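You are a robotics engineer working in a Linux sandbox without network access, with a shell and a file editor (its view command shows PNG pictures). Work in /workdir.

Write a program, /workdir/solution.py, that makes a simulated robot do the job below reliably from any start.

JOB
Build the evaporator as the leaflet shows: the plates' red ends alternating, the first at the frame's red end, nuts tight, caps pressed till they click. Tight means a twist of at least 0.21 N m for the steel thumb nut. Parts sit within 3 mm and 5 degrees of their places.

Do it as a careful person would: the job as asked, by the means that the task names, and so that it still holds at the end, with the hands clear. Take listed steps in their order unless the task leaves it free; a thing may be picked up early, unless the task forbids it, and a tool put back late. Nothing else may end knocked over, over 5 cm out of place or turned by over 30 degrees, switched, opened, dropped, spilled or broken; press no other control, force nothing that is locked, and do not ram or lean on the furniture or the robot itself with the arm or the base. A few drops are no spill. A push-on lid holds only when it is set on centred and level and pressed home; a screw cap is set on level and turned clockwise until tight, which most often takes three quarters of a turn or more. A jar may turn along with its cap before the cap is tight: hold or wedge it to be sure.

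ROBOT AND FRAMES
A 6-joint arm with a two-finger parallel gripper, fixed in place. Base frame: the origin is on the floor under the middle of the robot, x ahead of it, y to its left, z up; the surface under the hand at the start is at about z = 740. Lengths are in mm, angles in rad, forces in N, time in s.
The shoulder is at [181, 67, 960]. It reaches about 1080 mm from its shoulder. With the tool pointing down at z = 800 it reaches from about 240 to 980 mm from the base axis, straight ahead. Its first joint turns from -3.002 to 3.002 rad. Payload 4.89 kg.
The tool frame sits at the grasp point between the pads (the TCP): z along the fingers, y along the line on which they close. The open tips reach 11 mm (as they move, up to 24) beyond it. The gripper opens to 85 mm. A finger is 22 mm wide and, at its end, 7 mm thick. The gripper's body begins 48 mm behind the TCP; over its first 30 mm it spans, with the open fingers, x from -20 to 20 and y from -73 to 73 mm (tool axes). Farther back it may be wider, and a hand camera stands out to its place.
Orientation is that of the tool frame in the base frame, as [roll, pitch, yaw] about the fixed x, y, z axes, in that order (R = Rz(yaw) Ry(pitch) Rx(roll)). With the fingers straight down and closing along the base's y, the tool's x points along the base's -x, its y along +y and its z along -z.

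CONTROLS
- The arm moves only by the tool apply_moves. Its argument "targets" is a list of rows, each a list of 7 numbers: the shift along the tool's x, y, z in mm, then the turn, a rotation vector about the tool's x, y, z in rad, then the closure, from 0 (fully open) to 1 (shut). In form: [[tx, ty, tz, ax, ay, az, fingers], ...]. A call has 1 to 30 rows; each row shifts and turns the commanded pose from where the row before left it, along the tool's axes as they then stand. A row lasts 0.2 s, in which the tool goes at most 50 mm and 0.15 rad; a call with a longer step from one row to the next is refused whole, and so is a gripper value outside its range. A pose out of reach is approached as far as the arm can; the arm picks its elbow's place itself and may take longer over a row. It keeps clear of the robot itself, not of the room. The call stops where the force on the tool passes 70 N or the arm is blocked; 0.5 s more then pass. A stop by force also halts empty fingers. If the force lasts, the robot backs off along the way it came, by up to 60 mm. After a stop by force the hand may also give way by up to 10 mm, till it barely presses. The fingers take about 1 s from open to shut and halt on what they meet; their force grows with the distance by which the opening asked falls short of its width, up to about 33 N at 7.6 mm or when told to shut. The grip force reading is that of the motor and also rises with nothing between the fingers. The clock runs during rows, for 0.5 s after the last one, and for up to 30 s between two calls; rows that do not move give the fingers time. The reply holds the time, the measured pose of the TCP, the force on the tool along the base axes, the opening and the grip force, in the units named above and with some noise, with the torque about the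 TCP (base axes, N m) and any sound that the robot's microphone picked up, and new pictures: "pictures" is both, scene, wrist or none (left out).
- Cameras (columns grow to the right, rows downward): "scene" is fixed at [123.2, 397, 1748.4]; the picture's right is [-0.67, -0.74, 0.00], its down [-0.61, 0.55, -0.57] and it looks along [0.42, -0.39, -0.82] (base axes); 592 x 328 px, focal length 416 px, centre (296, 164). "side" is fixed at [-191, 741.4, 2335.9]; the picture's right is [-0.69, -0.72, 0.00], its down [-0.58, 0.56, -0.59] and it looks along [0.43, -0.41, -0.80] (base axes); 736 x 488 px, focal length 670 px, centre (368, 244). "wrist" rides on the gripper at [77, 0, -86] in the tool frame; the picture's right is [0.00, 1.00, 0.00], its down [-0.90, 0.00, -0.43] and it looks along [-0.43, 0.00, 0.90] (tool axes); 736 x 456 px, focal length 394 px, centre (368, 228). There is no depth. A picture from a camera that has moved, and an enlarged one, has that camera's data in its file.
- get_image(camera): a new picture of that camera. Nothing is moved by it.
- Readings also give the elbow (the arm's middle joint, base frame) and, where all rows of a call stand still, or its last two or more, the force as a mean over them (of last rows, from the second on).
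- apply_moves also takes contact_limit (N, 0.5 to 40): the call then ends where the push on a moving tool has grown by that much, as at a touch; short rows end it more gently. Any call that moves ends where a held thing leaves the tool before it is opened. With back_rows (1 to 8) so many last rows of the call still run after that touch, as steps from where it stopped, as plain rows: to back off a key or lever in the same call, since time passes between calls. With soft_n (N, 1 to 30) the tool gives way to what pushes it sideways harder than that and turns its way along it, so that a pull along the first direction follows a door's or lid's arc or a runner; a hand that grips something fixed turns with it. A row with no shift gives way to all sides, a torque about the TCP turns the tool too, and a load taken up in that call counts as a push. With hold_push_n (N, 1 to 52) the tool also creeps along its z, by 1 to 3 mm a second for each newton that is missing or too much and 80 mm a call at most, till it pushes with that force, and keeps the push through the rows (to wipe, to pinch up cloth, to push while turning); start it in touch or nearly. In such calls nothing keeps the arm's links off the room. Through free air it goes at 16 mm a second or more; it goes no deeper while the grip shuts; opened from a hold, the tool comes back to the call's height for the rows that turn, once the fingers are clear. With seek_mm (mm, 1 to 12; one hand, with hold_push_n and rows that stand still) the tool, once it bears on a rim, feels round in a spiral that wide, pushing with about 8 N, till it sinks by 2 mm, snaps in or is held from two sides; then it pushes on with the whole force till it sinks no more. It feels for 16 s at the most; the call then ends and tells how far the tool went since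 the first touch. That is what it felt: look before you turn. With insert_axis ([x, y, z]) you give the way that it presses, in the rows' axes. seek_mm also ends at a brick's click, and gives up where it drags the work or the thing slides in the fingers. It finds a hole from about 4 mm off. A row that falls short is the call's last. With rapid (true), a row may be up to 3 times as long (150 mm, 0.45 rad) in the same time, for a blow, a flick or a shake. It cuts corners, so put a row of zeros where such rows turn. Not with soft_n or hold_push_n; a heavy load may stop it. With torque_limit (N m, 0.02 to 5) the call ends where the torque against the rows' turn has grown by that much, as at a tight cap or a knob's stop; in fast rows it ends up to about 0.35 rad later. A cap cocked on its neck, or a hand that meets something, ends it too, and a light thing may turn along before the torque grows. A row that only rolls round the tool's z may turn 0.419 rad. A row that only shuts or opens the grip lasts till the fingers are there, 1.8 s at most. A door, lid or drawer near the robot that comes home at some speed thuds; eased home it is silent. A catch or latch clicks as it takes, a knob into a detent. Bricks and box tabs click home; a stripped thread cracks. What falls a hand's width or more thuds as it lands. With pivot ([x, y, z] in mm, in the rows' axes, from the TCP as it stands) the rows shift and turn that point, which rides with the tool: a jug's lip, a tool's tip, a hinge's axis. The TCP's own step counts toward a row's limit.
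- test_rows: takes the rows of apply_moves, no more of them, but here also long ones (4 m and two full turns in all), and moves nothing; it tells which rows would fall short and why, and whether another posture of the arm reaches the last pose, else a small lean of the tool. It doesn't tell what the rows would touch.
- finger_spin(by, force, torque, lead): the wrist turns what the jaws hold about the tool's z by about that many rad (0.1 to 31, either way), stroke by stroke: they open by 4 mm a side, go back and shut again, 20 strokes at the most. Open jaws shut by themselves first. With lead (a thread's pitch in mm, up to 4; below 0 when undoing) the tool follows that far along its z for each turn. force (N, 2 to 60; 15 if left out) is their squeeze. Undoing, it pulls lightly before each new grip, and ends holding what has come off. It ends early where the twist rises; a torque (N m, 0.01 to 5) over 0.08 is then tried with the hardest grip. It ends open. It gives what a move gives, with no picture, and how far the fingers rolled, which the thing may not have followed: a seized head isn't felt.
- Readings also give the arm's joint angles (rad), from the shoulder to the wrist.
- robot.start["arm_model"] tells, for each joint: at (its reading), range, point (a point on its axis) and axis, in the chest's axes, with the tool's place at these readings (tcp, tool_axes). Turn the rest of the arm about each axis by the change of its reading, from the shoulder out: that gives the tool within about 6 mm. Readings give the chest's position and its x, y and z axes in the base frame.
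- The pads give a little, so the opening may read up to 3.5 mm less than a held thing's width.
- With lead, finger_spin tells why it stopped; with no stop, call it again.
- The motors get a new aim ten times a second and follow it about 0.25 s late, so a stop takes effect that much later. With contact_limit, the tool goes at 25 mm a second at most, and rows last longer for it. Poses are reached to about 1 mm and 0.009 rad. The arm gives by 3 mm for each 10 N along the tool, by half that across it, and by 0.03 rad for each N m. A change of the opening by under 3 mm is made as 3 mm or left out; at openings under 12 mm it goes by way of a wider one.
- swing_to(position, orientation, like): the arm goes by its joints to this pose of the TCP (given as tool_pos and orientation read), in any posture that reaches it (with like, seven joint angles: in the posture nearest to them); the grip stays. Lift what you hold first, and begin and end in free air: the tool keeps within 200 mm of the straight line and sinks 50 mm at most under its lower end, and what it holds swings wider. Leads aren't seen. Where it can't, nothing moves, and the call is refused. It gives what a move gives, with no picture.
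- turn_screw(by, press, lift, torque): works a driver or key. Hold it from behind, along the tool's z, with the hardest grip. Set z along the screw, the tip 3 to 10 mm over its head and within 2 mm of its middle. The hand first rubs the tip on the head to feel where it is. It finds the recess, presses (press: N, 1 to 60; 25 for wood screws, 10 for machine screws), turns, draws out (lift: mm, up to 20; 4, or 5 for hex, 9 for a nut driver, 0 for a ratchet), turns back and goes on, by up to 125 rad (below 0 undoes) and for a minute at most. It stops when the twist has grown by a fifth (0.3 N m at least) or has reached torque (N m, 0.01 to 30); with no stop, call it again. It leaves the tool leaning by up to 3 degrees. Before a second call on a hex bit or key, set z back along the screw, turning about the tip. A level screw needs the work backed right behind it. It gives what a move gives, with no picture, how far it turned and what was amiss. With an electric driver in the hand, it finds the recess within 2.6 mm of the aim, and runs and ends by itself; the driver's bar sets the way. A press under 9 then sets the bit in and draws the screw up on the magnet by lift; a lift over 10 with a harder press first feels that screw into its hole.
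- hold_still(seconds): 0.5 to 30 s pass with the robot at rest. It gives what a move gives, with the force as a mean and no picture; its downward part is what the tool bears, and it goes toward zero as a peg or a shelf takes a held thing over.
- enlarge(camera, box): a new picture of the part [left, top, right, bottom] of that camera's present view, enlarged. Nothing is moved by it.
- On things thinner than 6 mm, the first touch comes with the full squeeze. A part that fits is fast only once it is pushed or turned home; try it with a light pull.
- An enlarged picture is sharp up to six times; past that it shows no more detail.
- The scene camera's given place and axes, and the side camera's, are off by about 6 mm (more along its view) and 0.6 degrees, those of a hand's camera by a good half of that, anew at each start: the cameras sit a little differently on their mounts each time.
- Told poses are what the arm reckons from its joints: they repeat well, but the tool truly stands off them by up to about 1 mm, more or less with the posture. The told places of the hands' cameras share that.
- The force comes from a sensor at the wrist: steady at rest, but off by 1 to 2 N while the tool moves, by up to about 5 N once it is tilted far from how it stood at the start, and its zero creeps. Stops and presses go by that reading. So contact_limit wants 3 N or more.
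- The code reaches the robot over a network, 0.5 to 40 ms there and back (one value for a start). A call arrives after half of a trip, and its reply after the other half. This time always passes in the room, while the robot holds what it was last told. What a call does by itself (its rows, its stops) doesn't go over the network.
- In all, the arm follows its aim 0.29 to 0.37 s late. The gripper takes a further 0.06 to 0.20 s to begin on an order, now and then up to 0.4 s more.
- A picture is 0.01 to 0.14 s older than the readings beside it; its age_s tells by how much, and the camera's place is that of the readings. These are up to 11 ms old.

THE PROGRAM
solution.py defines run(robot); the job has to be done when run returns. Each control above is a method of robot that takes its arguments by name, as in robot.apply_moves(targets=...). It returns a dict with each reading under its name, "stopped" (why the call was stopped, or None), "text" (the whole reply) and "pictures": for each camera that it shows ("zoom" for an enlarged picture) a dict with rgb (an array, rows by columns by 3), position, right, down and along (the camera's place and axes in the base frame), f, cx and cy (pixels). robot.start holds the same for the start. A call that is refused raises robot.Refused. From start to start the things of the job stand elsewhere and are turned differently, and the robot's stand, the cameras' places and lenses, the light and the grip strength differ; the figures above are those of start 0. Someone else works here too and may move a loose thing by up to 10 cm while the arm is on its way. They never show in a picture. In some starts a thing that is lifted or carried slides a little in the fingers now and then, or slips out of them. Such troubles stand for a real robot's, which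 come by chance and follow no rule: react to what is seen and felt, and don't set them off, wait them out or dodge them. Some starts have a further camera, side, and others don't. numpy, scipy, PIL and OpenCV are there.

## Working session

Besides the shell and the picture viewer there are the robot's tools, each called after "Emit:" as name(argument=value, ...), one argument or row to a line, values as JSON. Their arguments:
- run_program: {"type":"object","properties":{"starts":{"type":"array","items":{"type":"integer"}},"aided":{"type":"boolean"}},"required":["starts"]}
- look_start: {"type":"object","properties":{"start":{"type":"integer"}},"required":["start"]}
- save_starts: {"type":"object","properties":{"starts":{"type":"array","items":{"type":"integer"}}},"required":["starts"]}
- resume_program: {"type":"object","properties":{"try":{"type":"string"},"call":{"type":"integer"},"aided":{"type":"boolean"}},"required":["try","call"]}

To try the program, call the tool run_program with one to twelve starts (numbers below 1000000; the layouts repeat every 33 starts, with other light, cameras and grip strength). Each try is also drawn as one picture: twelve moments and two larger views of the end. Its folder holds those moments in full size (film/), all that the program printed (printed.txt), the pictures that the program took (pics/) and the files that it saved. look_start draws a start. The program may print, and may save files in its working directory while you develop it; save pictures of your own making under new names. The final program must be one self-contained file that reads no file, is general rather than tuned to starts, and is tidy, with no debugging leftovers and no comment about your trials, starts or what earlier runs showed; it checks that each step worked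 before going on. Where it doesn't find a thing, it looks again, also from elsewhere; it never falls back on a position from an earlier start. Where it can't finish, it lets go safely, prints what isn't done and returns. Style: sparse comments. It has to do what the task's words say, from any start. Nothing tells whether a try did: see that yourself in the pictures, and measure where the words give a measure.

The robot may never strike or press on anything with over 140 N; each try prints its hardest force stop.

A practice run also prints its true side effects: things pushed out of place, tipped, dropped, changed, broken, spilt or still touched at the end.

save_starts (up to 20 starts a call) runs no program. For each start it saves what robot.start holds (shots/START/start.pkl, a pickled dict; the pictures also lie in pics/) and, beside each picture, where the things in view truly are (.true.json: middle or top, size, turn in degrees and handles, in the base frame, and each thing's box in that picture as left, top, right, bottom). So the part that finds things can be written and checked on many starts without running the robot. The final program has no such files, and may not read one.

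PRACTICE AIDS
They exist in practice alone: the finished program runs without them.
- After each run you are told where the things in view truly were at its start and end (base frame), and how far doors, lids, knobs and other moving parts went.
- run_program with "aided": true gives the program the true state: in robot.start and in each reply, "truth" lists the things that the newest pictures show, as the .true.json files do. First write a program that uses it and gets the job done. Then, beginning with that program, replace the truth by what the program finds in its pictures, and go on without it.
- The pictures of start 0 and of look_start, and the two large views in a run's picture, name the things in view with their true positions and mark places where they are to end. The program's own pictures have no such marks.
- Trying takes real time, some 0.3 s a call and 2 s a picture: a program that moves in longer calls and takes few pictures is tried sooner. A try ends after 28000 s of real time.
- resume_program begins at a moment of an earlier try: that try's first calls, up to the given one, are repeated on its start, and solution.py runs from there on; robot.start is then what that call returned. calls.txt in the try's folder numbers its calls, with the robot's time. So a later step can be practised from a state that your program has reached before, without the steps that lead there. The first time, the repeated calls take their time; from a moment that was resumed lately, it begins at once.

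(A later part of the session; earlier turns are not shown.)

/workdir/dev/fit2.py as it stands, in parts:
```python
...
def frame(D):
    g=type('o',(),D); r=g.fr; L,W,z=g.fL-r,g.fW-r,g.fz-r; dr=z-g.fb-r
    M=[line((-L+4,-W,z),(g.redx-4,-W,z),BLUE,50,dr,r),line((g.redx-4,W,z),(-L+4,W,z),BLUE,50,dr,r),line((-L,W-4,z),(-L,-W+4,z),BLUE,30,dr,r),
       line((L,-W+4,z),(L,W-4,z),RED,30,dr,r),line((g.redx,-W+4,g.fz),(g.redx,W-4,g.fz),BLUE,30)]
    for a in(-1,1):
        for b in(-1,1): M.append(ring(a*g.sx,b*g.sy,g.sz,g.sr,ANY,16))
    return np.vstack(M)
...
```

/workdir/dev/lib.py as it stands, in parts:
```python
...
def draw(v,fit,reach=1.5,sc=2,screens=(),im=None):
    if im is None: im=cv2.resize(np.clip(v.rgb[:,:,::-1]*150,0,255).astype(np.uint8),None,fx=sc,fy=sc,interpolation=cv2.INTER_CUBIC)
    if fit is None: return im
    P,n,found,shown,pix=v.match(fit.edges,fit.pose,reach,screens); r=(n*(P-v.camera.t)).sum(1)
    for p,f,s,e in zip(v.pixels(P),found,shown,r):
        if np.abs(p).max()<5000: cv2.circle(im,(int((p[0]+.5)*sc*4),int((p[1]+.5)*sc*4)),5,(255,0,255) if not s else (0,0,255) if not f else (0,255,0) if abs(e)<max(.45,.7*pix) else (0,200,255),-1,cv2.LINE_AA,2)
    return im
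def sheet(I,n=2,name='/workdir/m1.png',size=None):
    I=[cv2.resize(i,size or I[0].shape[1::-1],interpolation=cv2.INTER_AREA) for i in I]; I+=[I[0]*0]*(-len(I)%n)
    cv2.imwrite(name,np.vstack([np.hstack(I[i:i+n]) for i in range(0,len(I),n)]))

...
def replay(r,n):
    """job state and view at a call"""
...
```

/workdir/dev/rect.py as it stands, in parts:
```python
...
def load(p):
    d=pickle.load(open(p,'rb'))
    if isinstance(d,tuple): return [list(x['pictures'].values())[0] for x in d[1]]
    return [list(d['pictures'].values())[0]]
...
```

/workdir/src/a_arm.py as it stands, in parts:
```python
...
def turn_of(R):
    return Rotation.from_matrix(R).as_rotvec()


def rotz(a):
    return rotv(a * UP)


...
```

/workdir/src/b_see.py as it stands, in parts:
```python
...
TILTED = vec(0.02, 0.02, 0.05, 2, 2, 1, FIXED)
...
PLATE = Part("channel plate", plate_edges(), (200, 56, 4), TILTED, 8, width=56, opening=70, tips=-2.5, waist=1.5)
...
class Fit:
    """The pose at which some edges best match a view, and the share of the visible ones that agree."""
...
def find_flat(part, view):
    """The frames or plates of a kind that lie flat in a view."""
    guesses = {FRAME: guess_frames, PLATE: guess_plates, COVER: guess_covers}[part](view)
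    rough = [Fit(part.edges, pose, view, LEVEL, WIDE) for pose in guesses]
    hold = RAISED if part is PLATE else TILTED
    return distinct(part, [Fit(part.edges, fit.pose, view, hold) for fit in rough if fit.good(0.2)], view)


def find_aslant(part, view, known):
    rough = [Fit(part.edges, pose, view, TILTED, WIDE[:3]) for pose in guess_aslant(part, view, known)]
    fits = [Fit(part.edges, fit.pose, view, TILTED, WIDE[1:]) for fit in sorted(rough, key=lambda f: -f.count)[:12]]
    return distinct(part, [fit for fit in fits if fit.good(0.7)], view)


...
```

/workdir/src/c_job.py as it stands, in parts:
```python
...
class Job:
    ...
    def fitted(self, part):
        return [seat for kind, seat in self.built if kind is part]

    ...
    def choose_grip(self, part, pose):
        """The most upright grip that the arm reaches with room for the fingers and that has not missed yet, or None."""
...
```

```bash
cd /workdir && sed -n 381,800p src/c_job.py; cat mk.py; cat dev/trace.py
```

```text
        self.let_go()

    def put_aside(self):
        """Sets down whatever is still between the fingers: a plate where it lay, a nut or cap on the clear spot."""
        arm, part, self.held = self.arm, self.held, None
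        arm.grip(0)
        if arm.gap < 4:
            return self.let_go()
        self.rise()
        upright = Pose([0, 0, 2 + tip_reach(arm.gap)], down(0))
        self.set_down(self.taken_at if part in (PLATE, COVER) else self.clear_spot() @ upright)

    # ---- righting a fallen nut or cap

    def clear_spot(self):
        """Where the pressure plate lay; x runs along the frame, the way that leaves the arm most room to swing."""
        front = unit((self.clearing - self.frame.t) * [1, 1, 0])
        spots = [flat(*(self.clearing + 25 * front)[:2], TABLE, self.frame.yaw + turn) for turn in (0, np.pi)]
        return max(spots, key=lambda spot: norm(self.arm.forearm_end(spot @ Pose([0, 0, 25], down(0, -0.96))) - self.arm.base))

    def tip_over(self, part, spot, lying):
        """Gives the part on a spot a quarter turn: grips it from one side and sets it down from the other.
        The pads' corners stay just off the table both times."""
        def hand(x, z, pitch):
            R = down(0, pitch)
            return spot @ Pose(vec(x, 0, z) - R[:, 2] * tip_reach(part.width), R)

        arm = self.arm
        along, up = (part.height / 2, part.width / 2) if lying else (part.width / 2, part.height / 2)
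        first, last = hand(7.3 - along, 10, -0.96), hand(up - 10, 7.3, 0.61)
        arm.move(hand(0, 16, 0), hand(7.3 - along, 16, -0.5), first.shifted(6 * UP), gap=part.opening)
        arm.settle(first, step=3, contact_limit=6)
        arm.grip(0)
        if self.fits_grip(part):
            arm.move(first.shifted(25 * UP), last.shifted(25 * UP), step=15)
        if self.fits_grip(part):
            arm.settle(last.shifted(6 * UP))
            arm.move(last.shifted(-UP), step=1.5, contact_limit=4)
        tipped = self.fits_grip(part)
        arm.grip(part.width + 4)
        arm.grip(part.opening)
        return tipped

    def stand_up(self, part):
        """Takes the fallen nut or cap that is held to the clear spot, and there tips it onto an end."""
        spot, lying = self.clear_spot(), self.held is not part
        seat = self.choose_turn(self.frame.inv() @ spot @ flat(0, 0, 0, np.pi / 2))
        self.set_down(self.frame @ seat @ self.in_hand.inv())
        self.go(self.raised(Pose(spot.t, down(spot.yaw))), part.opening)
        if lying or self.tip_over(part, spot, False):
            self.tip_over(part, spot, True)
        self.rise()
        self.lost_at = spot.t
        self.loose[part].append(spot)

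    # ---- putting in place

    def choose_turn(self, seat):
        """The seat, turned as far as the held part allows to where the hand has most room."""
        part = self.held
        turns = np.arange(0, 6.28, np.pi / 18) if part.round else [0] if part is PLATE else [0, np.pi]
        boxes = self.leaflet + [(pose, (low, high)) for pose, (low, high) in self.bulk() + self.studs()
                                if norm((low + high)[:2] / 2 - seat.t[:2]) > 5 or high[0] - low[0] > 40]

        def worth(turned):
            tool = self.frame @ turned @ self.in_hand.inv()
            room = self.room(tool, part.width + 12, boxes) if self.arm.reaches(tool.shifted(60 * UP)) else -100
            return min(room, 8) - 0.5 * abs(self.arm.roll(tool))

        return max((seat @ flat(0, 0, 0, turn) for turn in turns), key=worth)

    def aim_at(self, seat):
        """The tool's pose that seats the held part, from one view of both; None if the frame is not where it was."""
        part, turned = self.held, self.choose_turn(seat)
        tool = self.raised(self.frame @ turned @ self.in_hand.inv())
        if part.round:
            tool = tool.shifted(-50 * unit(tool.R[:, 0] * [1, 1, 0]))
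        elif part is COVER:
            tool = tool.shifted(135 * self.frame.R[:, 1] * np.sign(self.frame.R[:, 1] @ (self.arm.base - tool.t)))
        self.go(tool)
        view = self.look()
        if not self.see_held(view) and part.round:
            raise Slipped
        sure = self.see_frame(view)
        target = self.frame @ turned
        if part.round:
            post = self.frame @ flat(*seat.t[:2], 0)
            fit = Fit(STUD_EDGES if part is NUT else PORT_EDGES, post, view, CENTRED)
            if fit.good(0.7) and apart(fit.pose, post) < 3:
                target, sure = target.shifted(fit.pose.t - post.t), True
        return target @ self.in_hand.inv() if sure else None

    def place(self, seat, entry, slack):
        """Lowers the held part from the height `entry` until it rests within `slack` of its seat in the frame."""
        arm, part = self.arm, self.held
        for _ in range(6):
            tool = self.aim_at(seat)
            if tool is None:
                self.find_frame()
                continue
            self.go(self.raised(tool))
            arm.settle(tool.shifted((entry + 5 - seat.t[2]) * UP), step=10)
            self.check_grip()
            sinks = arm.move(tool.shifted(-2 * UP), step=4, contact_limit=5)
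            sinks = sinks and arm.move(tool.shifted(-9 * UP), step=1.5, contact_limit=4)
            self.check_grip()
            if arm.pose.t[2] - tool.t[2] > slack and part is not PLATE:
                arm.seek()
                self.check_grip()
            if not sinks and arm.pose.t[2] - tool.t[2] <= slack:
                return
            self.rise()
        raise Failed("the %s does not go onto its place" % part.name)

    def is_seated(self, part, seat):
        """Looks whether a part sits in its place, from other sides too if the first view does not show it there."""
        edges = NUT_FACE if part is NUT else part.edges
        for view in chain([self.look()], self.look_round(self.frame.at(seat.t), TABLE + 190)):
            self.see_frame(view)
            fit = Fit(edges, self.frame @ seat, view, ROUND if part.round else TILTED)
            off = (self.frame @ seat).inv() @ fit.pose
            if fit.good() and norm(off.t[:2]) < 2.8 and abs(off.t[2]) < 3 and norm(turn_of(off.R)) < 0.05:
                return True
        return False

    def mount_part(self, part, seat, entry, slack):
        """Fetches a part and puts it in its seat; one that is lost on the way or sits amiss is fetched again."""
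        for _ in range(8):
            try:
                self.fetch(part)
                self.place(seat, entry, slack)
                if part is CAP:
                    self.arm.move(self.arm.aim.shifted(-12 * UP), step=1, contact_limit=17)
                self.let_go()
                felt_home = part is NUT
            except Slipped:
                self.put_aside()
                felt_home = False
            self.lost_at = self.arm.aim.t
            self.built.append((part, seat))
            if felt_home or apart(self.arm.aim, self.frame @ seat) < 60 and self.is_seated(part, seat):
                self.lost_at = None
                return
            self.built.pop()
        raise Failed("the %s could not be put in its place" % part.name)

    # ---- the nuts

    def over_nut(self, stud, top):
        """Brings the open fingers down round a nut on its stud, with the nut's face at about the height `top`."""
        arm = self.arm
        for _ in range(3):
            tool = arm.rolled(self.frame.at([*stud, 135]), -UP, -SWING)
            self.go(tool.shifted(-50 * tool.R[:, 0]), NUT.width + 11)
            view = self.look()
            sure = self.see_frame(view)
            nut = self.frame @ flat(*stud, top - NUT.height)
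            fit = Fit(NUT_FACE, nut, view, ROUND)
            if fit.good() and apart(fit.pose, nut) < 3:
                nut = fit.pose
            elif not sure:
                self.find_frame()
                continue
            low = arm.rolled(vec(*nut.t[:2], TABLE + STACK_TOP + COVER_TOP + 3.5 + tip_reach(NUT.width)), -UP, -SWING)
            arm.move(self.raised(low), low.shifted(24 * UP))
            if arm.move(low, step=5, contact_limit=7):
                return low
            self.rise()
        raise Failed("the fingers do not get round a nut")

    def stroke(self, low, snug):
        """Grips the nut, turns it until it is tight or the wrist's swing ends, and lets go.
        Gives the twist that the nut stood at once, and the most that it stood."""
        arm = self.arm
        arm.settle(low)
        arm.grip(0)
        if abs(arm.gap - NUT.width) > 4.5:
            raise Failed("there is no nut on a stud")
        zero, at_once, most = arm.read["wrist_torque"][2], 0.0, 0.0
        if snug or not arm.twist(2 * SWING, torque_limit=0.15):
            while most < TIGHT and arm.roll(arm.pose) < SWING:
                arm.twist(0.16 if most < HOLDING else 0.08)
                most = max(most, arm.read["wrist_torque"][2] - zero)
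                at_once = most if arm.roll(arm.pose) < 0.7 - SWING else at_once
        arm.grip(NUT.width + 11)
        return at_once, most

    def add_nut(self, stud):
        """Sets a nut on a stud and runs it down nearly to the pressure plate."""
        self.mount_part(NUT, flat(*stud, THREAD_START), STUD_TOP, 7)
        low = self.over_nut(stud, THREAD_START + NUT.height)
        for n in range(7):
            if n:
                self.arm.twist(-2 * SWING)
            if self.stroke(low, False)[1] > 0:
                break
        self.rise()

    def tighten(self):
        """Goes round the nuts crosswise until none of them gives any more."""
        most = dict.fromkeys(STUDS, 0.0)
        for _ in range(14):
            holding = 0
            for stud in STUDS:
                low = self.over_nut(stud, STACK_TOP + COVER_TOP + NUT.height)
                at_once, most[stud] = self.stroke(low, most[stud] > 0.15)
                holding += at_once >= HOLDING
                self.rise()
            if holding == len(STUDS):
                return
        raise Failed("the nuts do not come tight")

    # ---- the caps

    def add_cap(self, port):
        """Presses a cap onto a port; if that gives no click, the shut fingertips press it again."""
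        arm = self.arm
        arm.sounds.clear()
        self.mount_part(CAP, flat(*port, CAP_SEAT), STACK_TOP + PORT_TOP, 5)
        if not arm.clicked():
            top = arm.rolled(self.frame.at([*port, CAP_SEAT + CAP.height + tip_reach(0)]), -UP, 0)
            self.go(self.raised(top), 0)
            arm.grip(0)
            arm.move(top.shifted(8 * UP), step=10)
            arm.move(top.shifted(-12 * UP), step=1, contact_limit=26)
            high = arm.pose.t[2] - top.t[2]
            self.rise()
            if not arm.clicked() and abs(high) > 2:
                raise Failed("a cap does not click home")

    # ---- the whole

    def steps(self):
        plates = [flat(0, 0, BED + k * PLATE_PITCH, k * np.pi) for k in range(PLATE.count)]
        return ([("finding the parts", self.begin)]
                + [("plate %d" % k, partial(self.mount_part, PLATE, seat, STUD_TOP, 6)) for k, seat in enumerate(plates, 1)]
                + [("the pressure plate", partial(self.mount_part, COVER, flat(0, 0, STACK_TOP), STUD_TOP, 4))]
                + [("nut %d" % k, partial(self.add_nut, stud)) for k, stud in enumerate(STUDS, 1)]
                + [("tightening the nuts", self.tighten)]
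                + [("cap %d" % k, partial(self.add_cap, port)) for k, port in enumerate(PORTS, 1)])

    def stand_clear(self):
        """Puts back what is still held, and lifts the open hand away."""
        if self.held:
            with suppress(Failed):
                self.put_aside()
        self.let_go()
        self.arm.move(self.arm.pulled_in(self.arm.aim.shifted(50 * UP)))


def run(robot):
    job = Job(robot)
    steps = job.steps()
    try:
        while steps:
            steps[0][1]()
            steps.pop(0)
        print("The evaporator is built.")
    except (Failed, robot.Refused) as reason:
        print("Stopped: %s. Not done: %s." % (reason, ", ".join(name for name, _ in steps)))
    job.stand_clear()
import sys,glob,base64
src=''.join(open(f).read() for f in sorted(glob.glob('/workdir/src/*.py')))
a=sys.argv[1:]
extra=[x for x in a if x.endswith('.py')]; a=[x for x in a if not x.endswith('.py')]
if a!=['final']:
    st,n=(base64.b64encode(open(f'/workdir/{a[0]}/state_{a[1]}.pkl','rb').read()).decode(),int(a[1])) if a else ('',0)
    src+=f'\nSTATE={st!r}\nFIRST_CALL={n}\n'+open('/workdir/dev/trace.py').read()+''.join(open(x).read() for x in extra)
open('/workdir/solution.py','w').write(src); compile(src,'s','exec'); print(len(src.splitlines()),'lines')


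import pickle, base64, traceback
np.set_printoptions(precision=1, suppress=True, linewidth=220, legacy='1.25')
KINDS = [PLATE, COVER, NUT, CAP, LYING_NUT, LYING_CAP]
class TooLong(Exception): pass
class Counted:
    def __init__(s, robot): s.r, s.n, s.start, s.Refused, s.t = robot, FIRST_CALL, robot.start, robot.Refused, 0
    def __getattr__(s, k):
        f = getattr(s.r, k)
        def g(**kw):
            s.n += 1
            if s.n > 1500: raise TooLong
            r = f(**kw); s.t = r.get('time_s', s.t)
            extra = {a: b for a, b in r.items() if 'sound' in a or 'hear' in a or a.startswith('out of') or 'seek' in a}
            if r.get('stopped') or extra:
                log('   !', {a: b for a, b in kw.items() if a not in ('targets', 'insert_axis')}, r.get('tool_pos'), 'F', r.get('force'), 'gap', r.get('finger_gap'), (r.get('stopped') or '')[:60], extra)
            return r
        return g
LOG = open('log.txt', 'w'); LOOKS = {}; BRIEF = []
def log(*a): print('[%d %.1fs]' % (R.n, R.t), *a, file=LOG, flush=True)
def ps(p): return '%s r%s' % (p.t, np.degrees(turn_of(p.R)))
def fl(p): return '%s y%.1f tilt%.1f' % (p.t, np.degrees(p.yaw), np.degrees(np.arccos(min(1, p.R[2, 2]))))
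LAST = []
_fit = Fit.__init__
def fit(s, e, p, *a, **k):
    _fit(s, e, p, *a, **k); s.first = p; LAST[:] = [s]
Fit.__init__ = fit
def lf(): f = LAST[0]; return 'share %.2f n %d firm %.0f z %.1f' % (f.share, f.count, f.firmness, f.pose.t[2])
def lo(): f = LAST[0]; return lf() + ' off %s' % (f.pose.t - f.first.t).round(2).tolist()
def hook(cls, name):
    def deco(f):
        old = getattr(cls, name)
        setattr(cls, name, lambda s, *a, **k: f(s, lambda: old(s, *a, **k), *a, **k))
    return deco
def pack(j):
    P = lambda p: (p.t, p.R)
    return dict(base=j.arm.base, eye=P(j.eye), mount=j.mount, frame=P(j.frame or j.eye), leaflet=[(P(p), b) for p, b in j.leaflet], racks=[(P(p), b) for p, b in j.racks],
                loose=[[P(p) for p in j.loose[k]] for k in KINDS], built=[(KINDS.index(k), P(p)) for k, p in j.built], step=getattr(j, 'step', 0), clearing=j.clearing)
def unpack(j, d):
    P = lambda p: Pose(*p); j.eye = P(d['eye'])
    j.mount, j.frame, j.leaflet, j.racks = d['mount'], P(d['frame']), [(P(p), b) for p, b in d['leaflet']], [(P(p), b) for p, b in d['racks']]
    j.loose = {k: [P(p) for p in L] for k, L in zip(KINDS, d['loose'] + [[], []])}; j.built = [(KINDS[k], P(p)) for k, p in d['built']]
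    j.surveys = 1; j.clearing = d.get('clearing')
    return d.get('step') or len(j.built) + 1
@hook(Job, 'steps')
def _(s, f):
    def wrapped(i, name, g):
        def h():
            s.step = i; pickle.dump(pack(s), open('state_%d.pkl' % R.n, 'wb')); log('STEP', name); g()
        return name, h
    first = unpack(s, pickle.loads(base64.b64decode(STATE))) if STATE else 0
    return [wrapped(i, *x) for i, x in enumerate(f())][first:LAST_STEP]
LAST_STEP = None
@hook(Job, 'begin')
def _(s, f):
    f(); log('BEGIN mount', s.mount[:3], np.degrees(s.mount[3:]).round(2).tolist(), 'frame', fl(s.frame), 'leaflet', len(s.leaflet), [len(s.loose[k]) for k in KINDS])
    for k in KINDS[2:4]: log('  ', k.name, [(*p.t[:2].round().astype(int).tolist(), int(norm((p.t - s.arm.base)[:2]))) for p in s.loose[k]])
@hook(Job, 'search')
def _(s, f, part):
    n = R.n
    try: f()
    finally:
        if R.n > n: log('SEARCHED', part.name, R.n - n, [(k.name, fl(p)) for k, p in s.spare(part)]); BRIEF.append('search %s@%d+%d' % (part.name[:5], n, R.n - n))
@hook(Job, 'find_frame')
def _(s, f, *a): log('FIND FRAME'); BRIEF.append('findframe@%d' % R.n); return f()
@hook(Job, 'see_frame')
def _(s, f, *a):
    old = s.frame; r = f(); d = old.inv() @ s.frame
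    log('   frame', r, lo(), 'moved', d.t[:2].round(2).tolist(), round(np.degrees(d.yaw), 2)); return r
@hook(Job, 'see_held')
def _(s, f, *a, **k):
    old = s.in_hand; r = f(); d = old.inv() @ s.in_hand
    log('   held', r, lf(), 'moved', d.t.round(2).tolist(), np.degrees(turn_of(d.R)), 'gap', s.arm.gap); return r
@hook(Job, 'take')
def _(s, f, part, pose, grip):
    log(' take', part.name, fl(pose)); r = f()
    if not r: BRIEF.append('miss %s@%d' % (part.name[:5], R.n))
    log(' take ->', r, lf(), 'gap', s.arm.gap, 'lean %.2f roll %.2f' % (np.arccos(min(1, -s.arm.pose.R[2, 2])), s.arm.roll(s.arm.pose))); return r
@hook(Job, 'stand_up')
def _(s, f, part): log('STAND UP', s.held.name); BRIEF.append('standup %s@%d' % (s.held.name, R.n)); f()
@hook(Job, 'tip_over')
def _(s, f, *a): r = f(); log('  tip', a[2], r); return r
@hook(Job, 'put_aside')
def _(s, f): f(); log('PUT ASIDE at', s.arm.pose.t)
@hook(Job, 'aim_at')
def _(s, f, *a):
    s.tool = r = f(); s.aims += 1
    if s.held.round: log('   post', lo())
    return r
@hook(Job, 'place')
def _(s, f, *a):
    s.aims = 0; f(); log(' placed: over by', s.arm.pose.t - s.tool.t, 'F', s.arm.force)
    if s.aims > 1: BRIEF.append('aims%d@%d' % (s.aims, R.n))
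@hook(Arm, 'seek')
def _(s, f): BRIEF.append('seek@%d' % R.n); f()
@hook(Job, 'is_seated')
def _(s, f, part, seat):
    n = R.n; r = f(); log(' seated', r, lf(), ps((s.frame @ seat).inv() @ LAST[0].pose))
    if R.n > n + 1: BRIEF.append('seated %s@%d' % (r, R.n))
    return r
@hook(Job, 'over_nut')
def _(s, f, *a):
    r = f(); log('   over', a[0], lo()); return r
@hook(Job, 'check_grip')
def _(s, f):
    try: f()
    except Slipped: log('SLIPPED', s.held.name, 'gap', s.arm.gap, s.arm.pose.t); BRIEF.append('slip %s@%d' % (s.held.name[:5], R.n)); raise
TW = []; FS = []
@hook(Arm, 'twist')
def _(s, f, a, **k):
    r = f()
    if a > 0: TW.append(round(s.read['wrist_torque'][2], 2)); FS.append(norm(s.force[:2]))
    return r
@hook(Job, 'stroke')
def _(s, f, *a):
    TW.clear(); FS.clear(); r = f(); log('   stroke', np.round(r, 2).tolist(), 'to %.2f' % s.arm.roll(s.arm.pose), TW, 'F %.1f' % max(FS)); return r
@hook(Job, 'add_cap')
def _(s, f, *a):
    try: f()
    finally: log(' sounds', s.arm.sounds)
@hook(Job, 'look')
def _(s, f):
    v = f(); LOOKS[R.n] = dict(pack(s), gap=s.arm.gap, held=s.held and (KINDS.index(s.held), s.in_hand.t, s.in_hand.R)); return v
_run = run
def run(robot):
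    global R
    R = Counted(robot)
    if STATE: R.start = dict(R.start, pictures=dict(wrist=dict(position=[0, 0, 0], right=[1, 0, 0], down=[0, 1, 0], along=[0, 0, 1]), scene=None))
    try: _run(R)
    except Exception: log(traceback.format_exc()); print(traceback.format_exc()[-300:])
    log('END'); print(R.n, *BRIEF); pickle.dump(LOOKS, open('looks.pkl', 'wb'))
```

```bash
cd /workdir && ls runs | tail -12; sed -n '/^\[19[0-9] /,/^\[24[0-9] /p' runs/021_start6/log.txt | cut -c1-220 | head -50; echo; grep -n "stroke" runs/021_start27/log.txt | cut -c1-260 | sed -n 18,50p; cat dev/lib.py dev/pics.py dev/x2.py
```

```text
018_start2
019_start1
019_start16
019_start3
019_start9
020_start1
021_start23
021_start27
021_start5
021_start6
021_start7
021_start8
[192 250.8s]    held True share 0.92 n 119 firm 15 z 752.7 moved [-0.24, -0.81, -0.49] [-0.   0.1  0.1] gap 56.1
[193 252.5s]  take -> True share 0.92 n 119 firm 15 z 752.7 gap 56.1 lean 0.02 roll -1.38
[195 254.5s]    held True share 0.85 n 110 firm 16 z 851.8 moved [-0.16, -0.08, -0.05] [ 0.4 -0.2 -0.1] gap 56.1
[195 254.5s]    frame True share 0.86 n 71 firm 7 z 740.5 off [-0.05, 0.17, 0.47] moved [0.0, 0.0] -0.0
[199 260.8s]    ! {'contact_limit': 5} [500.5, -438.4, 807.7] F [0.2, 0.1, 1.0] gap 56.1 stopped in row 11: the force on the tool changed by as much  {}
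[199 260.8s]  placed: over by [0.7 0.1 2.4] F [0.2 0.1 1. ]
[202 263.6s]    frame True share 0.85 n 121 firm 22 z 740.2 off [0.22, 0.37, 0.2] moved [-0.38, -0.19] -0.02
[202 263.6s]  seated True share 0.95 n 150 firm 38 z 786.8 [-0.1  0.8 -1.2] r[-0.3  0.8 -0. ]
[202 263.6s] STEP plate 8
[202 263.6s]  take channel plate [ 363.9 -685.9  754.2] y-143.5 tilt0.0
[212 277.5s]    held True share 0.94 n 121 firm 17 z 752.8 moved [-0.55, 0.11, -0.4] [ 0.5  0.2 -0. ] gap 56.1
[213 279.2s]  take -> True share 0.94 n 121 firm 17 z 752.8 gap 56.1 lean 0.01 roll 1.17
[214 283.5s]    ! {} [478.1, -476.9, 868.5] F [-0.3, 0.1, 0.2] gap 15.5 stopped in row 19: the held thing left the tool; the command {}
[214 283.5s] SLIPPED channel plate gap 15.5 [ 478.1 -476.9  868.5]
[217 286.7s] PUT ASIDE at [ 478.2 -477.2  873.9]
[218 286.7s]    frame True share 0.86 n 125 firm 47 z 740.3 off [0.02, -0.25, 0.27] moved [0.12, 0.22] 0.08
[220 288.8s]    frame True share 0.73 n 138 firm 53 z 739.8 off [0.96, -0.57, -0.18] moved [-0.49, 1.0] -0.13
[222 292.0s]    frame True share 0.87 n 190 firm 82 z 740.3 off [-0.82, 0.84, 0.27] moved [0.23, -1.15] 0.06
[224 297.1s]    frame True share 0.95 n 214 firm 86 z 740.7 off [0.26, 0.65, 0.69] moved [-0.57, -0.4] 0.01
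[224 297.1s]  seated False share 0.44 n 81 firm 19 z 794.0 [1.6 1.1 2. ] r[ 5.4  1.  -0.6]
[226 300.2s] SEARCHED channel plate 2 [('channel plate', '[ 462.8 -579.2  740.2] y36.4 tilt0.0')]
[226 300.2s]  take channel plate [ 462.8 -579.2  740.2] y36.4 tilt0.0
[228 303.8s]  take -> False share 0.34 n 59 firm 22 z 750.3 gap 69.9 lean 0.14 roll 1.36
[230 306.9s] SEARCHED channel plate 2 [('channel plate', '[ 461.3 -576.9  741.8] y35.4 tilt0.0')]
[230 306.9s]  take channel plate [ 461.3 -576.9  741.8] y35.4 tilt0.0
[232 310.2s]  take -> False share 0.72 n 126 firm 45 z 744.5 gap 69.9 lean 0.14 roll 1.38
[234 313.3s] SEARCHED channel plate 2 [('channel plate', '[ 456.9 -575.2  753.5] y35.6 tilt0.0')]
[234 313.3s]  take channel plate [ 456.9 -575.2  753.5] y35.6 tilt0.0
[236 316.5s]  take -> False share 0.58 n 92 firm 21 z 760.6 gap 69.9 lean 0.06 roll 1.36
[238 319.6s] SEARCHED channel plate 2 [('channel plate', '[ 456.9 -574.9  753.4] y35.7 tilt0.0')]
[238 319.6s]  take channel plate [ 456.9 -574.9  753.4] y35.7 tilt0.0
[240 322.9s]  take -> False share 0.56 n 88 firm 18 z 761.3 gap 69.9 lean 0.10 roll 1.37

155:[426 636.4s]    stroke [0.0, 0.0] to 1.90 [0.02] F 3.9
156:[431 646.4s]    stroke [0.0, 0.0] to 1.90 [0.02] F 3.6
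157:[439 659.2s]    stroke [0.0, 0.0] to 1.90 [0.05] F 4.0
158:[444 669.8s]    stroke [0.0, 0.0] to 1.90 [0.05] F 5.7
170:[472 712.5s]    stroke [0.0, 0.0] to 1.89 [0.05] F 0.4
171:[478 723.3s]    stroke [0.0, 0.0] to 1.90 [0.04] F 3.9
172:[483 732.8s]    stroke [0.0, 0.0] to 1.90 [0.05] F 4.2
173:[488 742.3s]    stroke [0.0, 0.0] to 1.90 [0.05] F 4.3
174:[497 756.3s]    stroke [0.0, 0.0] to 1.90 [0.05] F 3.3
175:[502 765.7s]    stroke [0.0, 0.0] to 1.90 [0.03] F 4.6
176:[507 775.4s]    stroke [0.0, 0.0] to 1.90 [0.03] F 3.9
180:[516 792.9s]    stroke [0.0, 0.0] to 1.90 [0.04] F 4.5
183:[527 813.1s]    stroke [0.0, 0.0] to 1.90 [0.05] F 0.6
186:[536 833.3s]    stroke [0.0, 0.0] to 1.90 [0.01] F 0.8
189:[545 851.4s]    stroke [0.0, 0.0] to 1.90 [0.04] F 0.8
192:[555 870.2s]    stroke [0.0, 0.0] to 1.90 [0.11] F 4.2
195:[567 891.9s]    stroke [0.0, 0.0] to 1.90 [0.13] F 4.3
198:[576 909.6s]    stroke [0.0, 0.0] to 1.90 [0.07] F 3.5
201:[585 928.2s]    stroke [0.0, 0.0] to 1.91 [0.03] F 5.9
205:[612 961.7s]    stroke [0.0, 0.31] to 1.93 [-0.1, 0.21, 0.19, 0.18, 0.19, 0.18, 0.2, 0.23, 0.21, 0.19, 0.21, 0.19, 0.23, 0.23, 0.24, 0.2, 0.23, 0.3, 0.26] F 4.2
209:[644 1001.6s]    stroke [0.0, 0.35] to 1.98 [-0.1, 0.18, 0.17, 0.17, 0.18, 0.2, 0.19, 0.21, 0.23, 0.22, 0.22, 0.24, 0.23, 0.25, 0.25, 0.26, 0.26, 0.26, 0.33, 0.24, 0.22, 0.18] F 4.6
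212:[654 1021.0s]    stroke [0.0, 0.0] to 1.89 [0.12] F 3.1
215:[666 1042.6s]    stroke [0.0, 0.0] to 1.90 [0.14] F 3.8
218:[721 1101.0s]    stroke [0.29, 0.31] to 1.94 [0.23, 0.12, 0.01, 0.33, 0.27, 0.22, 0.16, 0.1, 0.08, 0.0, 0.23, 0.34, 0.26, 0.2, 0.15, 0.09, 0.06, -0.03, 0.22, 0.29, 0.24, 0.17, 0.16, 0.08, 0.01, -0.05, 0.29, 0.23, 0.24, 0.17, 0.15, 0.09, 0.03, -0.01, 0.33, 
221:[770 1153.0s]    stroke [0.25, 0.29] to 1.94 [0.17, 0.06, 0.29, 0.24, 0.16, 0.06, 0.32, 0.26, 0.23, 0.18, 0.14, 0.09, 0.05, 0.06, 0.33, 0.26, 0.19, 0.17, 0.11, 0.08, 0.03, 0.13, 0.32, 0.26, 0.2, 0.17, 0.11, 0.07, 0.01, 0.17, 0.33, 0.27, 0.2, 0.17, 0.11, 0.
225:[824 1212.2s]    stroke [0.34, 0.4] to 1.94 [-0.1, 0.25, 0.31, 0.29, 0.3, 0.33, 0.3, 0.3, 0.37, 0.33, 0.35, 0.36, 0.33, 0.31, 0.26, 0.21, 0.17, 0.14, 0.09, -0.01, 0.19, 0.35, 0.32, 0.39, 0.36, 0.26, 0.23, 0.19, 0.11, 0.08, 0.05, 0.08, 0.33, 0.19, 0.24, 0.1
229:[884 1277.9s]    stroke [0.35, 0.39] to 1.94 [-0.13, 0.25, 0.28, 0.25, 0.26, 0.29, 0.31, 0.3, 0.3, 0.31, 0.26, 0.29, 0.31, 0.3, 0.3, 0.29, 0.31, 0.29, 0.25, 0.22, 0.17, 0.1, 0.08, 0.03, 0.17, 0.34, 0.33, 0.35, 0.31, 0.26, 0.23, 0.12, 0.14, 0.11, 0.05, -0.0
232:[941 1340.5s]    stroke [0.28, 0.3] to 1.94 [0.22, 0.16, 0.0, 0.33, 0.26, 0.21, 0.18, 0.11, 0.07, -0.01, 0.23, 0.33, 0.25, 0.22, 0.17, 0.11, 0.06, 0.01, 0.24, 0.3, 0.25, 0.2, 0.16, 0.11, 0.06, -0.01, 0.28, 0.26, 0.23, 0.17, 0.15, 0.09, 0.07, 0.0, 0.31, 0.2
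235:[993 1396.9s]    stroke [0.25, 0.35] to 1.93 [0.14, 0.03, 0.23, 0.26, 0.16, 0.05, 0.34, 0.28, 0.22, 0.19, 0.13, 0.11, 0.05, 0.1, 0.36, 0.24, 0.21, 0.2, 0.11, 0.09, 0.03, 0.14, 0.31, 0.25, 0.22, 0.18, 0.08, 0.07, -0.01, 0.15, 0.29, 0.17, 0.22, 0.19, 0.11, 0
238:[1027 1436.5s]    stroke [0.2, 0.24] to 1.94 [0.09, 0.2, 0.25, 0.16, 0.07, 0.23, 0.27, 0.14, 0.08, 0.23, 0.25, 0.17, 0.07, 0.25, 0.24, 0.16, 0.06, 0.25, 0.24, 0.18, 0.05, 0.29, 0.24, 0.16] F 3.8
241:[1059 1474.0s]    stroke [0.26, 0.26] to 1.94 [0.21, 0.13, -0.01, 0.33, 0.23, 0.15, -0.01, 0.3, 0.21, 0.13, 0.03, 0.31, 0.2, 0.12, -0.02, 0.3, 0.14, 0.11, -0.03, 0.3, 0.2, 0.1, -0.01, 0.33] F 5.9
244:[1091 1511.2s]    stroke [0.26, 0.26] to 1.95 [0.22, 0.12, 0.02, 0.33, 0.22, 0.14, -0.01, 0.33, 0.22, 0.12, -0.01, 0.28, 0.22, 0.12, 0.0, 0.28, 0.19, 0.1, 0.05, 0.28, 0.19, 0.1, 0.09, 0.25] F 5.4
247:[1140 1564.0s]    stroke [0.26, 0.31] to 1.94 [0.16, 0.07, 0.29, 0.24, 0.17, 0.05, 0.34, 0.28, 0.25, 0.19, 0.14, 0.09, 0.05, 0.1, 0.34, 0.27, 0.21, 0.17, 0.14, 0.07, 0.01, 0.12, 0.32, 0.26, 0.17, 0.17, 0.09, 0.07, 0.02, 0.13, 0.31, 0.26, 0.2, 0.18, 0.12, 0
import sys,pickle,glob,time,os
for _f in sorted(glob.glob('/workdir/src/*.py')): exec(compile(open(_f).read(),_f,'exec'))
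np.set_printoptions(precision=2,suppress=True,linewidth=200,legacy='1.25')
_f0=Fit.__init__
def _f1(s,edges,*a,**k): _f0(s,edges,*a,**k); s.edges=edges
Fit.__init__=_f1
def tool(r): return Pose(r['tool_pos'],Rotation.from_euler('xyz',r['orientation']).as_matrix())
def mk(e,i=0,mount=np.zeros(6),white=None):
    r,L=e; return View(L[i],tool(r).inv()@camera_of(L[i]),mount,r['finger_gap'],[])
NAMES={FRAME:'frame',PLATE:'channel',COVER:'pressure',NUT:'nut',CAP:'cap'}
CAL=pickle.load(open('/workdir/dev/cal14.pkl','rb'))
def draw(v,fit,reach=1.5,sc=2,screens=(),im=None):
    if im is None: im=cv2.resize(np.clip(v.rgb[:,:,::-1]*150,0,255).astype(np.uint8),None,fx=sc,fy=sc,interpolation=cv2.INTER_CUBIC)
    if fit is None: return im
    P,n,found,shown,pix=v.match(fit.edges,fit.pose,reach,screens); r=(n*(P-v.camera.t)).sum(1)
    for p,f,s,e in zip(v.pixels(P),found,shown,r):
        if np.abs(p).max()<5000: cv2.circle(im,(int((p[0]+.5)*sc*4),int((p[1]+.5)*sc*4)),5,(255,0,255) if not s else (0,0,255) if not f else (0,255,0) if abs(e)<max(.45,.7*pix) else (0,200,255),-1,cv2.LINE_AA,2)
    return im
def sheet(I,n=2,name='/workdir/m1.png',size=None):
    I=[cv2.resize(i,size or I[0].shape[1::-1],interpolation=cv2.INTER_AREA) for i in I]; I+=[I[0]*0]*(-len(I)%n)
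    cv2.imwrite(name,np.vstack([np.hstack(I[i:i+n]) for i in range(0,len(I),n)]))

import json
from pics import picfile
KINDS=[PLATE,COVER,NUT,CAP,LYING_NUT,LYING_CAP]
class _A(Arm):
    def __init__(s): s.base=vec(181,67,960)
def replay(r,n):
    """job state and view at a call"""
    f,n=picfile(r,n); d=pickle.load(open(f'/workdir/runs/{r}/looks.pkl','rb'))[n]
    p=json.load(open(f[:-3]+'json')); p['rgb']=cv2.imread(f)[:,:,::-1]
    j=Job.__new__(Job); P=lambda p:Pose(*p); j.arm=_A()
    if 'base' in d: j.arm.base=d['base']
    j.eye,j.mount,j.frame,j.leaflet,j.racks=P(d['eye']),d['mount'],P(d['frame']),[(P(p),b) for p,b in d['leaflet']],[(P(p),b) for p,b in d['racks']]
    j.loose={k:[P(p) for p in L] for k,L in zip(KINDS,d['loose']+[[],[]])}; j.built=[(KINDS[k],P(p)) for k,p in d['built']]
    j.held,j.in_hand=(KINDS[d['held'][0]],Pose(*d['held'][1:])) if d['held'] else (None,None)
    return j,View(p,j.eye,j.mount,d['gap'],j.leaflet)
import sys,cv2,numpy as np,glob,os
def picfile(r,n):
    r=f'/workdir/runs/{r}'
    calls=[int(l.split()[0]) for l in open(r+'/calls.txt') if 'get_image' in l]
    F=sorted((f for f in glob.glob(r+'/pics/*_wrist.png') if int(os.path.basename(f).split('_')[0])>0),key=lambda f:int(os.path.basename(f).split('_')[0]))
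    n=max(c for c in calls if c<=n)
    return F[calls.index(n)-len(calls)],n
if __name__=='__main__':
  I=[]
  for a in sys.argv[1:]:
    r,ns=a.split(':')
    for n in ns.split(','):
        f,n=picfile(r,int(n))
        im=cv2.resize(cv2.imread(f),(736,456)); cv2.putText(im,f'{r} {n}',(5,18),0,.6,(0,0,255),2); I.append(im)
  n=2 if len(I)<=4 else 3
  I+=[I[0]*0]*(-len(I)%n)
  M=np.vstack([np.hstack(I[i:i+n]) for i in range(0,len(I),n)])
  if n==3: M=cv2.resize(M,None,fx=.7,fy=.7,interpolation=cv2.INTER_AREA)
  cv2.imwrite('/workdir/m1.png',M)

def _run(robot):
    j = Job(robot); arm = j.arm; j.begin(); rng = np.random.default_rng(int(abs(j.frame.t[0])))
    j.fetch(COVER); j.place(flat(0, 0, BED), STUD_TOP, 4); j.let_go()
    for part in (NUT, NUT, NUT, CAP, CAP, CAP):
        for n in range(4):
            try:
                j.fetch(part); break
            except Slipped:
                j.put_aside(); j.lost_at = arm.aim.t
        home = j.taken_at
        s = rng.uniform(0, 0.65); t = home.t + s * (j.frame.t - home.t)
        t[2] = CARRY + 25
        j.go(Pose(t, down(arm.bearing(t) + rng.uniform(-1, 1), rng.uniform(0.0, 0.8))))
        j.held = None; arm.grip(45); log('DROPPED', part.name, arm.pose.t); BRIEF.append('|drop@%d' % R.n); j.lost_at = arm.aim.t
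        for n in range(4):
            try:
                j.fetch(part); j.set_down(home); break
            except Slipped:
                j.put_aside(); j.lost_at = arm.aim.t
        j.lost_at = None; j.loose[part].append(flat(*home.at([0, 0, 15])[:2], TABLE))
```

```bash
cd /workdir && grep -H "left the tool" runs/*/log.txt runs/*/printed.txt 2>/dev/null | cut -c1-150; python - <<'E'
import pickle,glob
d=pickle.load(open(sorted(glob.glob('/workdir/shots/*/start.pkl'))[3],'rb'))
print(d.keys()); print(str(d.get('text'))[:600])
E
head -5 runs/021_start27/calls.txt; ls runs/021_start27 | grep -v state
```

```text
runs/016_start1/log.txt:[225 309.8s]    ! apply_moves {} [315.0, -475.7, 870.2] F [-0.5, 0.2, -0.1] gap 0.0 stopped in row 5: the held thing left the 
runs/016_start16/log.txt:[126 180.2s]    ! apply_moves {} [768.7, -336.8, 868.3] F [-0.2, 0.5, 0.0] gap 17.9 stopped in row 5: the held thing left the
runs/016_start16/log.txt:[142 197.3s]    ! apply_moves {} [768.5, -337.0, 869.2] F [0.0, -0.3, -0.3] gap 36.1 stopped in row 6: the held thing left th
runs/016_start16/log.txt:[248 344.0s]    ! apply_moves {} [484.4, -453.1, 868.6] F [0.0, 0.1, -0.1] gap 0.0 stopped in row 5: the held thing left the 
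runs/016_start3/log.txt:[64 84.3s]    ! apply_moves {} [585.6, -307.9, 869.2] F [0.1, -0.7, 0.2] gap 35.0 stopped in row 6: the held thing left the to
runs/016_start3/log.txt:[233 323.2s]    ! apply_moves {} [432.1, -505.9, 883.1] F [0.2, -0.7, 0.2] gap 0.0 stopped in row 3: the held thing left the t
runs/017_start12/log.txt:[303 437.4s]    ! {} [861.7, -305.6, 861.3] F [0.0, 0.2, -0.4] gap 0.0 stopped in row 5: the held thing left the tool; the co
runs/018_start12/log.txt:[77 110.3s]    ! {} [456.5, -485.4, 788.9] F [0.0, 1.4, 2.1] gap 0.0 stopped in row 5: the held thing left the tool; the comm
runs/021_start27/log.txt:[223 311.3s]    ! {} [289.6, -401.8, 881.8] F [0.2, 0.2, -0.2] gap 0.0 stopped in row 6: the held thing left the tool; the co
runs/021_start6/log.txt:[214 283.5s]    ! {} [478.1, -476.9, 868.5] F [-0.3, 0.1, 0.2] gap 15.5 stopped in row 19: the held thing left the tool; the c
runs/011_start0/printed.txt:stroke 0.77 (3.6s) t 596.0 [709.1, -49.4, 846.8] [-3.141, 0.0, -2.297] F [0.1, -0.2, 3.0] T [-0.07, -0.06, 0.01] gap 0.0 2
runs/011_start0/printed.txt:stroke 0.75 (3.5s) t 604.9 [707.7, -49.5, 846.7] [-3.141, 0.0, -2.272] F [0.0, 0.3, 1.2] T [-0.06, 0.01, 0.04] gap 0.0 25.
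runs/011_start0/printed.txt:stroke 1.00 (4.3s) t 616.7 [708.6, -49.5, 846.5] [3.14, 0.0, -2.525] F [-0.2, -0.2, 1.1] T [0.02, -0.02, -0.01] gap 0.0 26
runs/015_start1/printed.txt:[170 239s]    ! apply_moves {} [403.5, -611.4, 869.5] F [0.2, 0.0, 0.5] gap 12.7 stopped in row 5: the held thing left the
runs/015_start3/printed.txt:[87 123s]    ! apply_moves {} [438.7, -502.5, 988.7] F [0.3, -0.5, 0.1] gap 0.0 stopped in row 12: the held thing left the
dict_keys(['stopped', 'text', 'time_s', 'tool_pos', 'orientation', 'force', 'wrist_torque', 'finger_gap', 'finger_force', 'joint angles', 'elbow', 'chest position', 'chest axes', 'pictures', 'arm_model'])
time_s: 0.0
tool_pos: [487.9, -86.7, 1036.9]
orientation: [-3.142, 0.0, -3.138]
force: [0.0, 0.0, 0.0]
wrist_torque: [0.0, 0.0, 0.0]
finger_gap: 85.1
finger_force: 0.1
joint angles: [-0.513, -0.15, 0.0, 1.983, 1.833, 1.571, -0.515]
elbow: [7.9, 37.2, 1380.0]
chest position: [0.1, 0.0, 960.0]
chest axes: [[1.0, 0.0004, 0.0], [-0.0004, 1.0, 0.0], [0.0, 0.0, 1.0]]
1 2.1 s apply_moves
2 4.5 s apply_moves
3 4.5 s get_image
4 6.7 s apply_moves
5 6.7 s get_image
calls.txt
film
film.png
log.txt
looks.pkl
pics
printed.txt
solution.py
```

```bash
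cd /workdir && python dev/pics.py 021_start6:218,222,226,228; ls runs/021_start6/film; grep -h "stroke" runs/021_start5/log.txt | tail -14 | cut -c1-220
```

```text
00_0s.png
01_28s.png
02_51s.png
03_77s.png
04_95s.png
05_123s.png
06_149s.png
07_187s.png
08_225s.png
09_283s.png
10_336s.png
11_403s.png
[527 819.4s]    stroke [0.0, 0.0] to 1.90 [0.03] F 4.0
[537 838.6s]    stroke [0.0, 0.0] to 1.90 [0.05] F 3.8
[550 860.2s]    stroke [0.0, 0.0] to 1.90 [0.11] F 0.1
[559 878.8s]    stroke [0.0, 0.0] to 1.90 [0.14] F 3.2
[568 896.3s]    stroke [0.0, 0.0] to 1.90 [0.05] F 0.4
[577 914.4s]    stroke [0.0, 0.0] to 1.90 [0.04] F 0.2
[606 950.3s]    stroke [0.0, 0.36] to 1.97 [-0.13, 0.16, 0.16, 0.17, 0.21, 0.19, 0.21, 0.22, 0.21, 0.23, 0.24, 0.26, 0.23, 0.24, 0.25, 0.26, 0.39, 0.31, 0.23, 0.2, 0.14] F 1.8
[635 987.1s]    stroke [0.0, 0.52] to 1.67 [-0.12, 0.19, 0.19, 0.19, 0.23, 0.2, 0.21, 0.19, 0.23, 0.24, 0.24, 0.26, 0.26, 0.28, 0.25, 0.18, 0.12, 0.3, 0.29, 0.32, 0.53] F 1.6
[645 1005.5s]    stroke [0.0, 0.0] to 1.90 [0.09] F 0.5
[655 1024.4s]    stroke [0.0, 0.24] to 2.05 [-0.11, 0.24] F 0.7
[673 1048.3s]    stroke [0.39, 0.43] to -0.94 [0.07, 0.4, 0.41, 0.34, 0.28, 0.22, 0.15, 0.04, 0.17, 0.45] F 1.5
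[691 1067.8s]    stroke [0.38, 0.5] to -0.86 [0.13, 0.17, 0.4, 0.33, 0.27, 0.17, 0.14, 0.05, 0.2, 0.52] F 0.9
[721 1098.0s]    stroke [0.35, 0.43] to -0.00 [-0.11, 0.29, 0.26, 0.32, 0.32, 0.33, 0.34, 0.34, 0.34, 0.33, 0.36, 0.34, 0.38, 0.31, 0.31, 0.39, 0.33, 0.32, 0.34, 0.32, 0.39, 0.42] F 1.3
[754 1135.1s]    stroke [0.33, 0.42] to 0.02 [0.14, 0.31, 0.34, 0.31, 0.31, 0.32, 0.3, 0.34, 0.34, 0.31, 0.34, 0.39, 0.37, 0.29, 0.34, 0.36, 0.38, 0.23, 0.42, 0.42, 0.37, 0.43] F 1.3
```

View /workdir/m1.png

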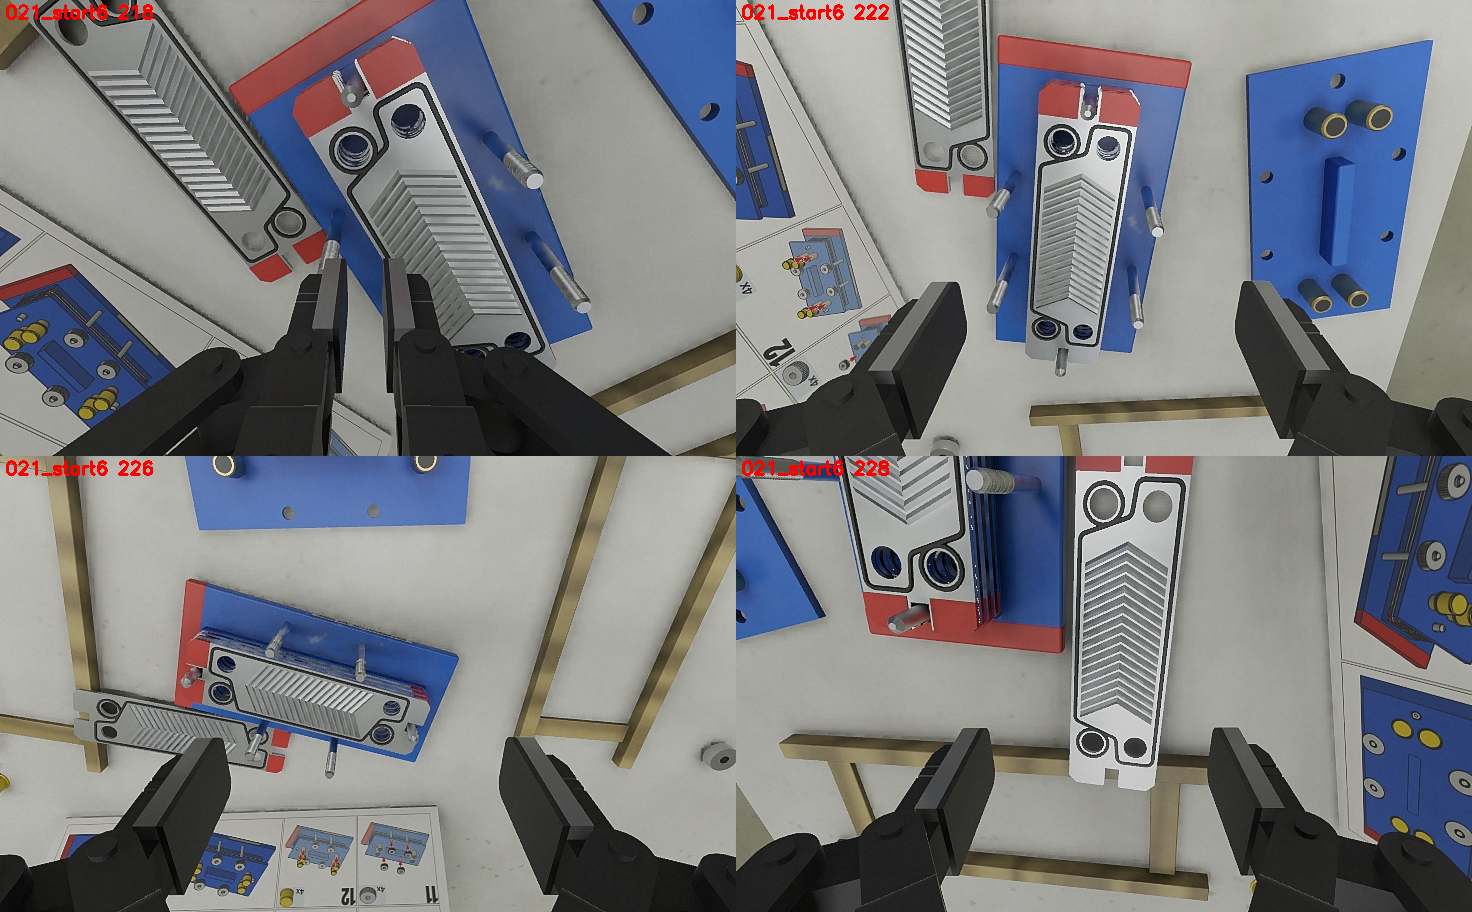

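```bash
cd /workdir && cat > dev/r1.py <<'E'
from lib import *
def fl(p): return '%s y%.1f r%s' % (p.t, np.degrees(p.yaw), np.degrees(turn_of(rotz(-p.yaw)@p.R)))
I=[]
for n in 226,228,232,236:
    j,v=replay('021_start6',n)
    known=[j.frame@s for s in j.fitted(PLATE)]
    a=find_flat(PLATE,v); b=find_aslant(PLATE,v,known)
    print(n,'flat',[fl(p) for p in a],'\n  aslant',[fl(p) for p in b])
    im=None
    for p in a+b:
        f=Fit(PLATE.edges,p,v,TILTED); print('   ',round(f.share,2),f.count,fl(f.pose), j.choose_grip(PLATE,f.pose) is not None if (setattr(j,'missed',[]) or 1) else 0); im=draw(v,f,im=im)
    I.append(im if im is not None else draw(v,None))
sheet(I,2,size=(900,558))
E
python dev/r1.py; grep -n "channel" runs/021_start6/printed.txt | tail -3 | cut -c1-300
```

```text
226 flat ['[ 462.83 -579.24  740.21] y36.4 r[-0.  0.  0.]'] 
  aslant ['[ 460.17 -575.4   747.27] y34.0 r[-0.65  4.18  0.02]']
    0.72 116 [ 462.53 -579.95  740.55] y34.5 r[-2.22  3.29  0.06] True
    0.94 151 [ 460.17 -575.4   747.27] y34.0 r[-0.65  4.18  0.02] True
228 flat [] 
  aslant []
232 flat [] 
  aslant []
236 flat [] 
  aslant []
1:Stopped: no channel plate could be picked up. Not done: plate 8, the pressure plate, nut 1, nut 2, nut 3, nut 4, tightening the nuts, cap 1, cap 2, cap 3, cap 4.
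```

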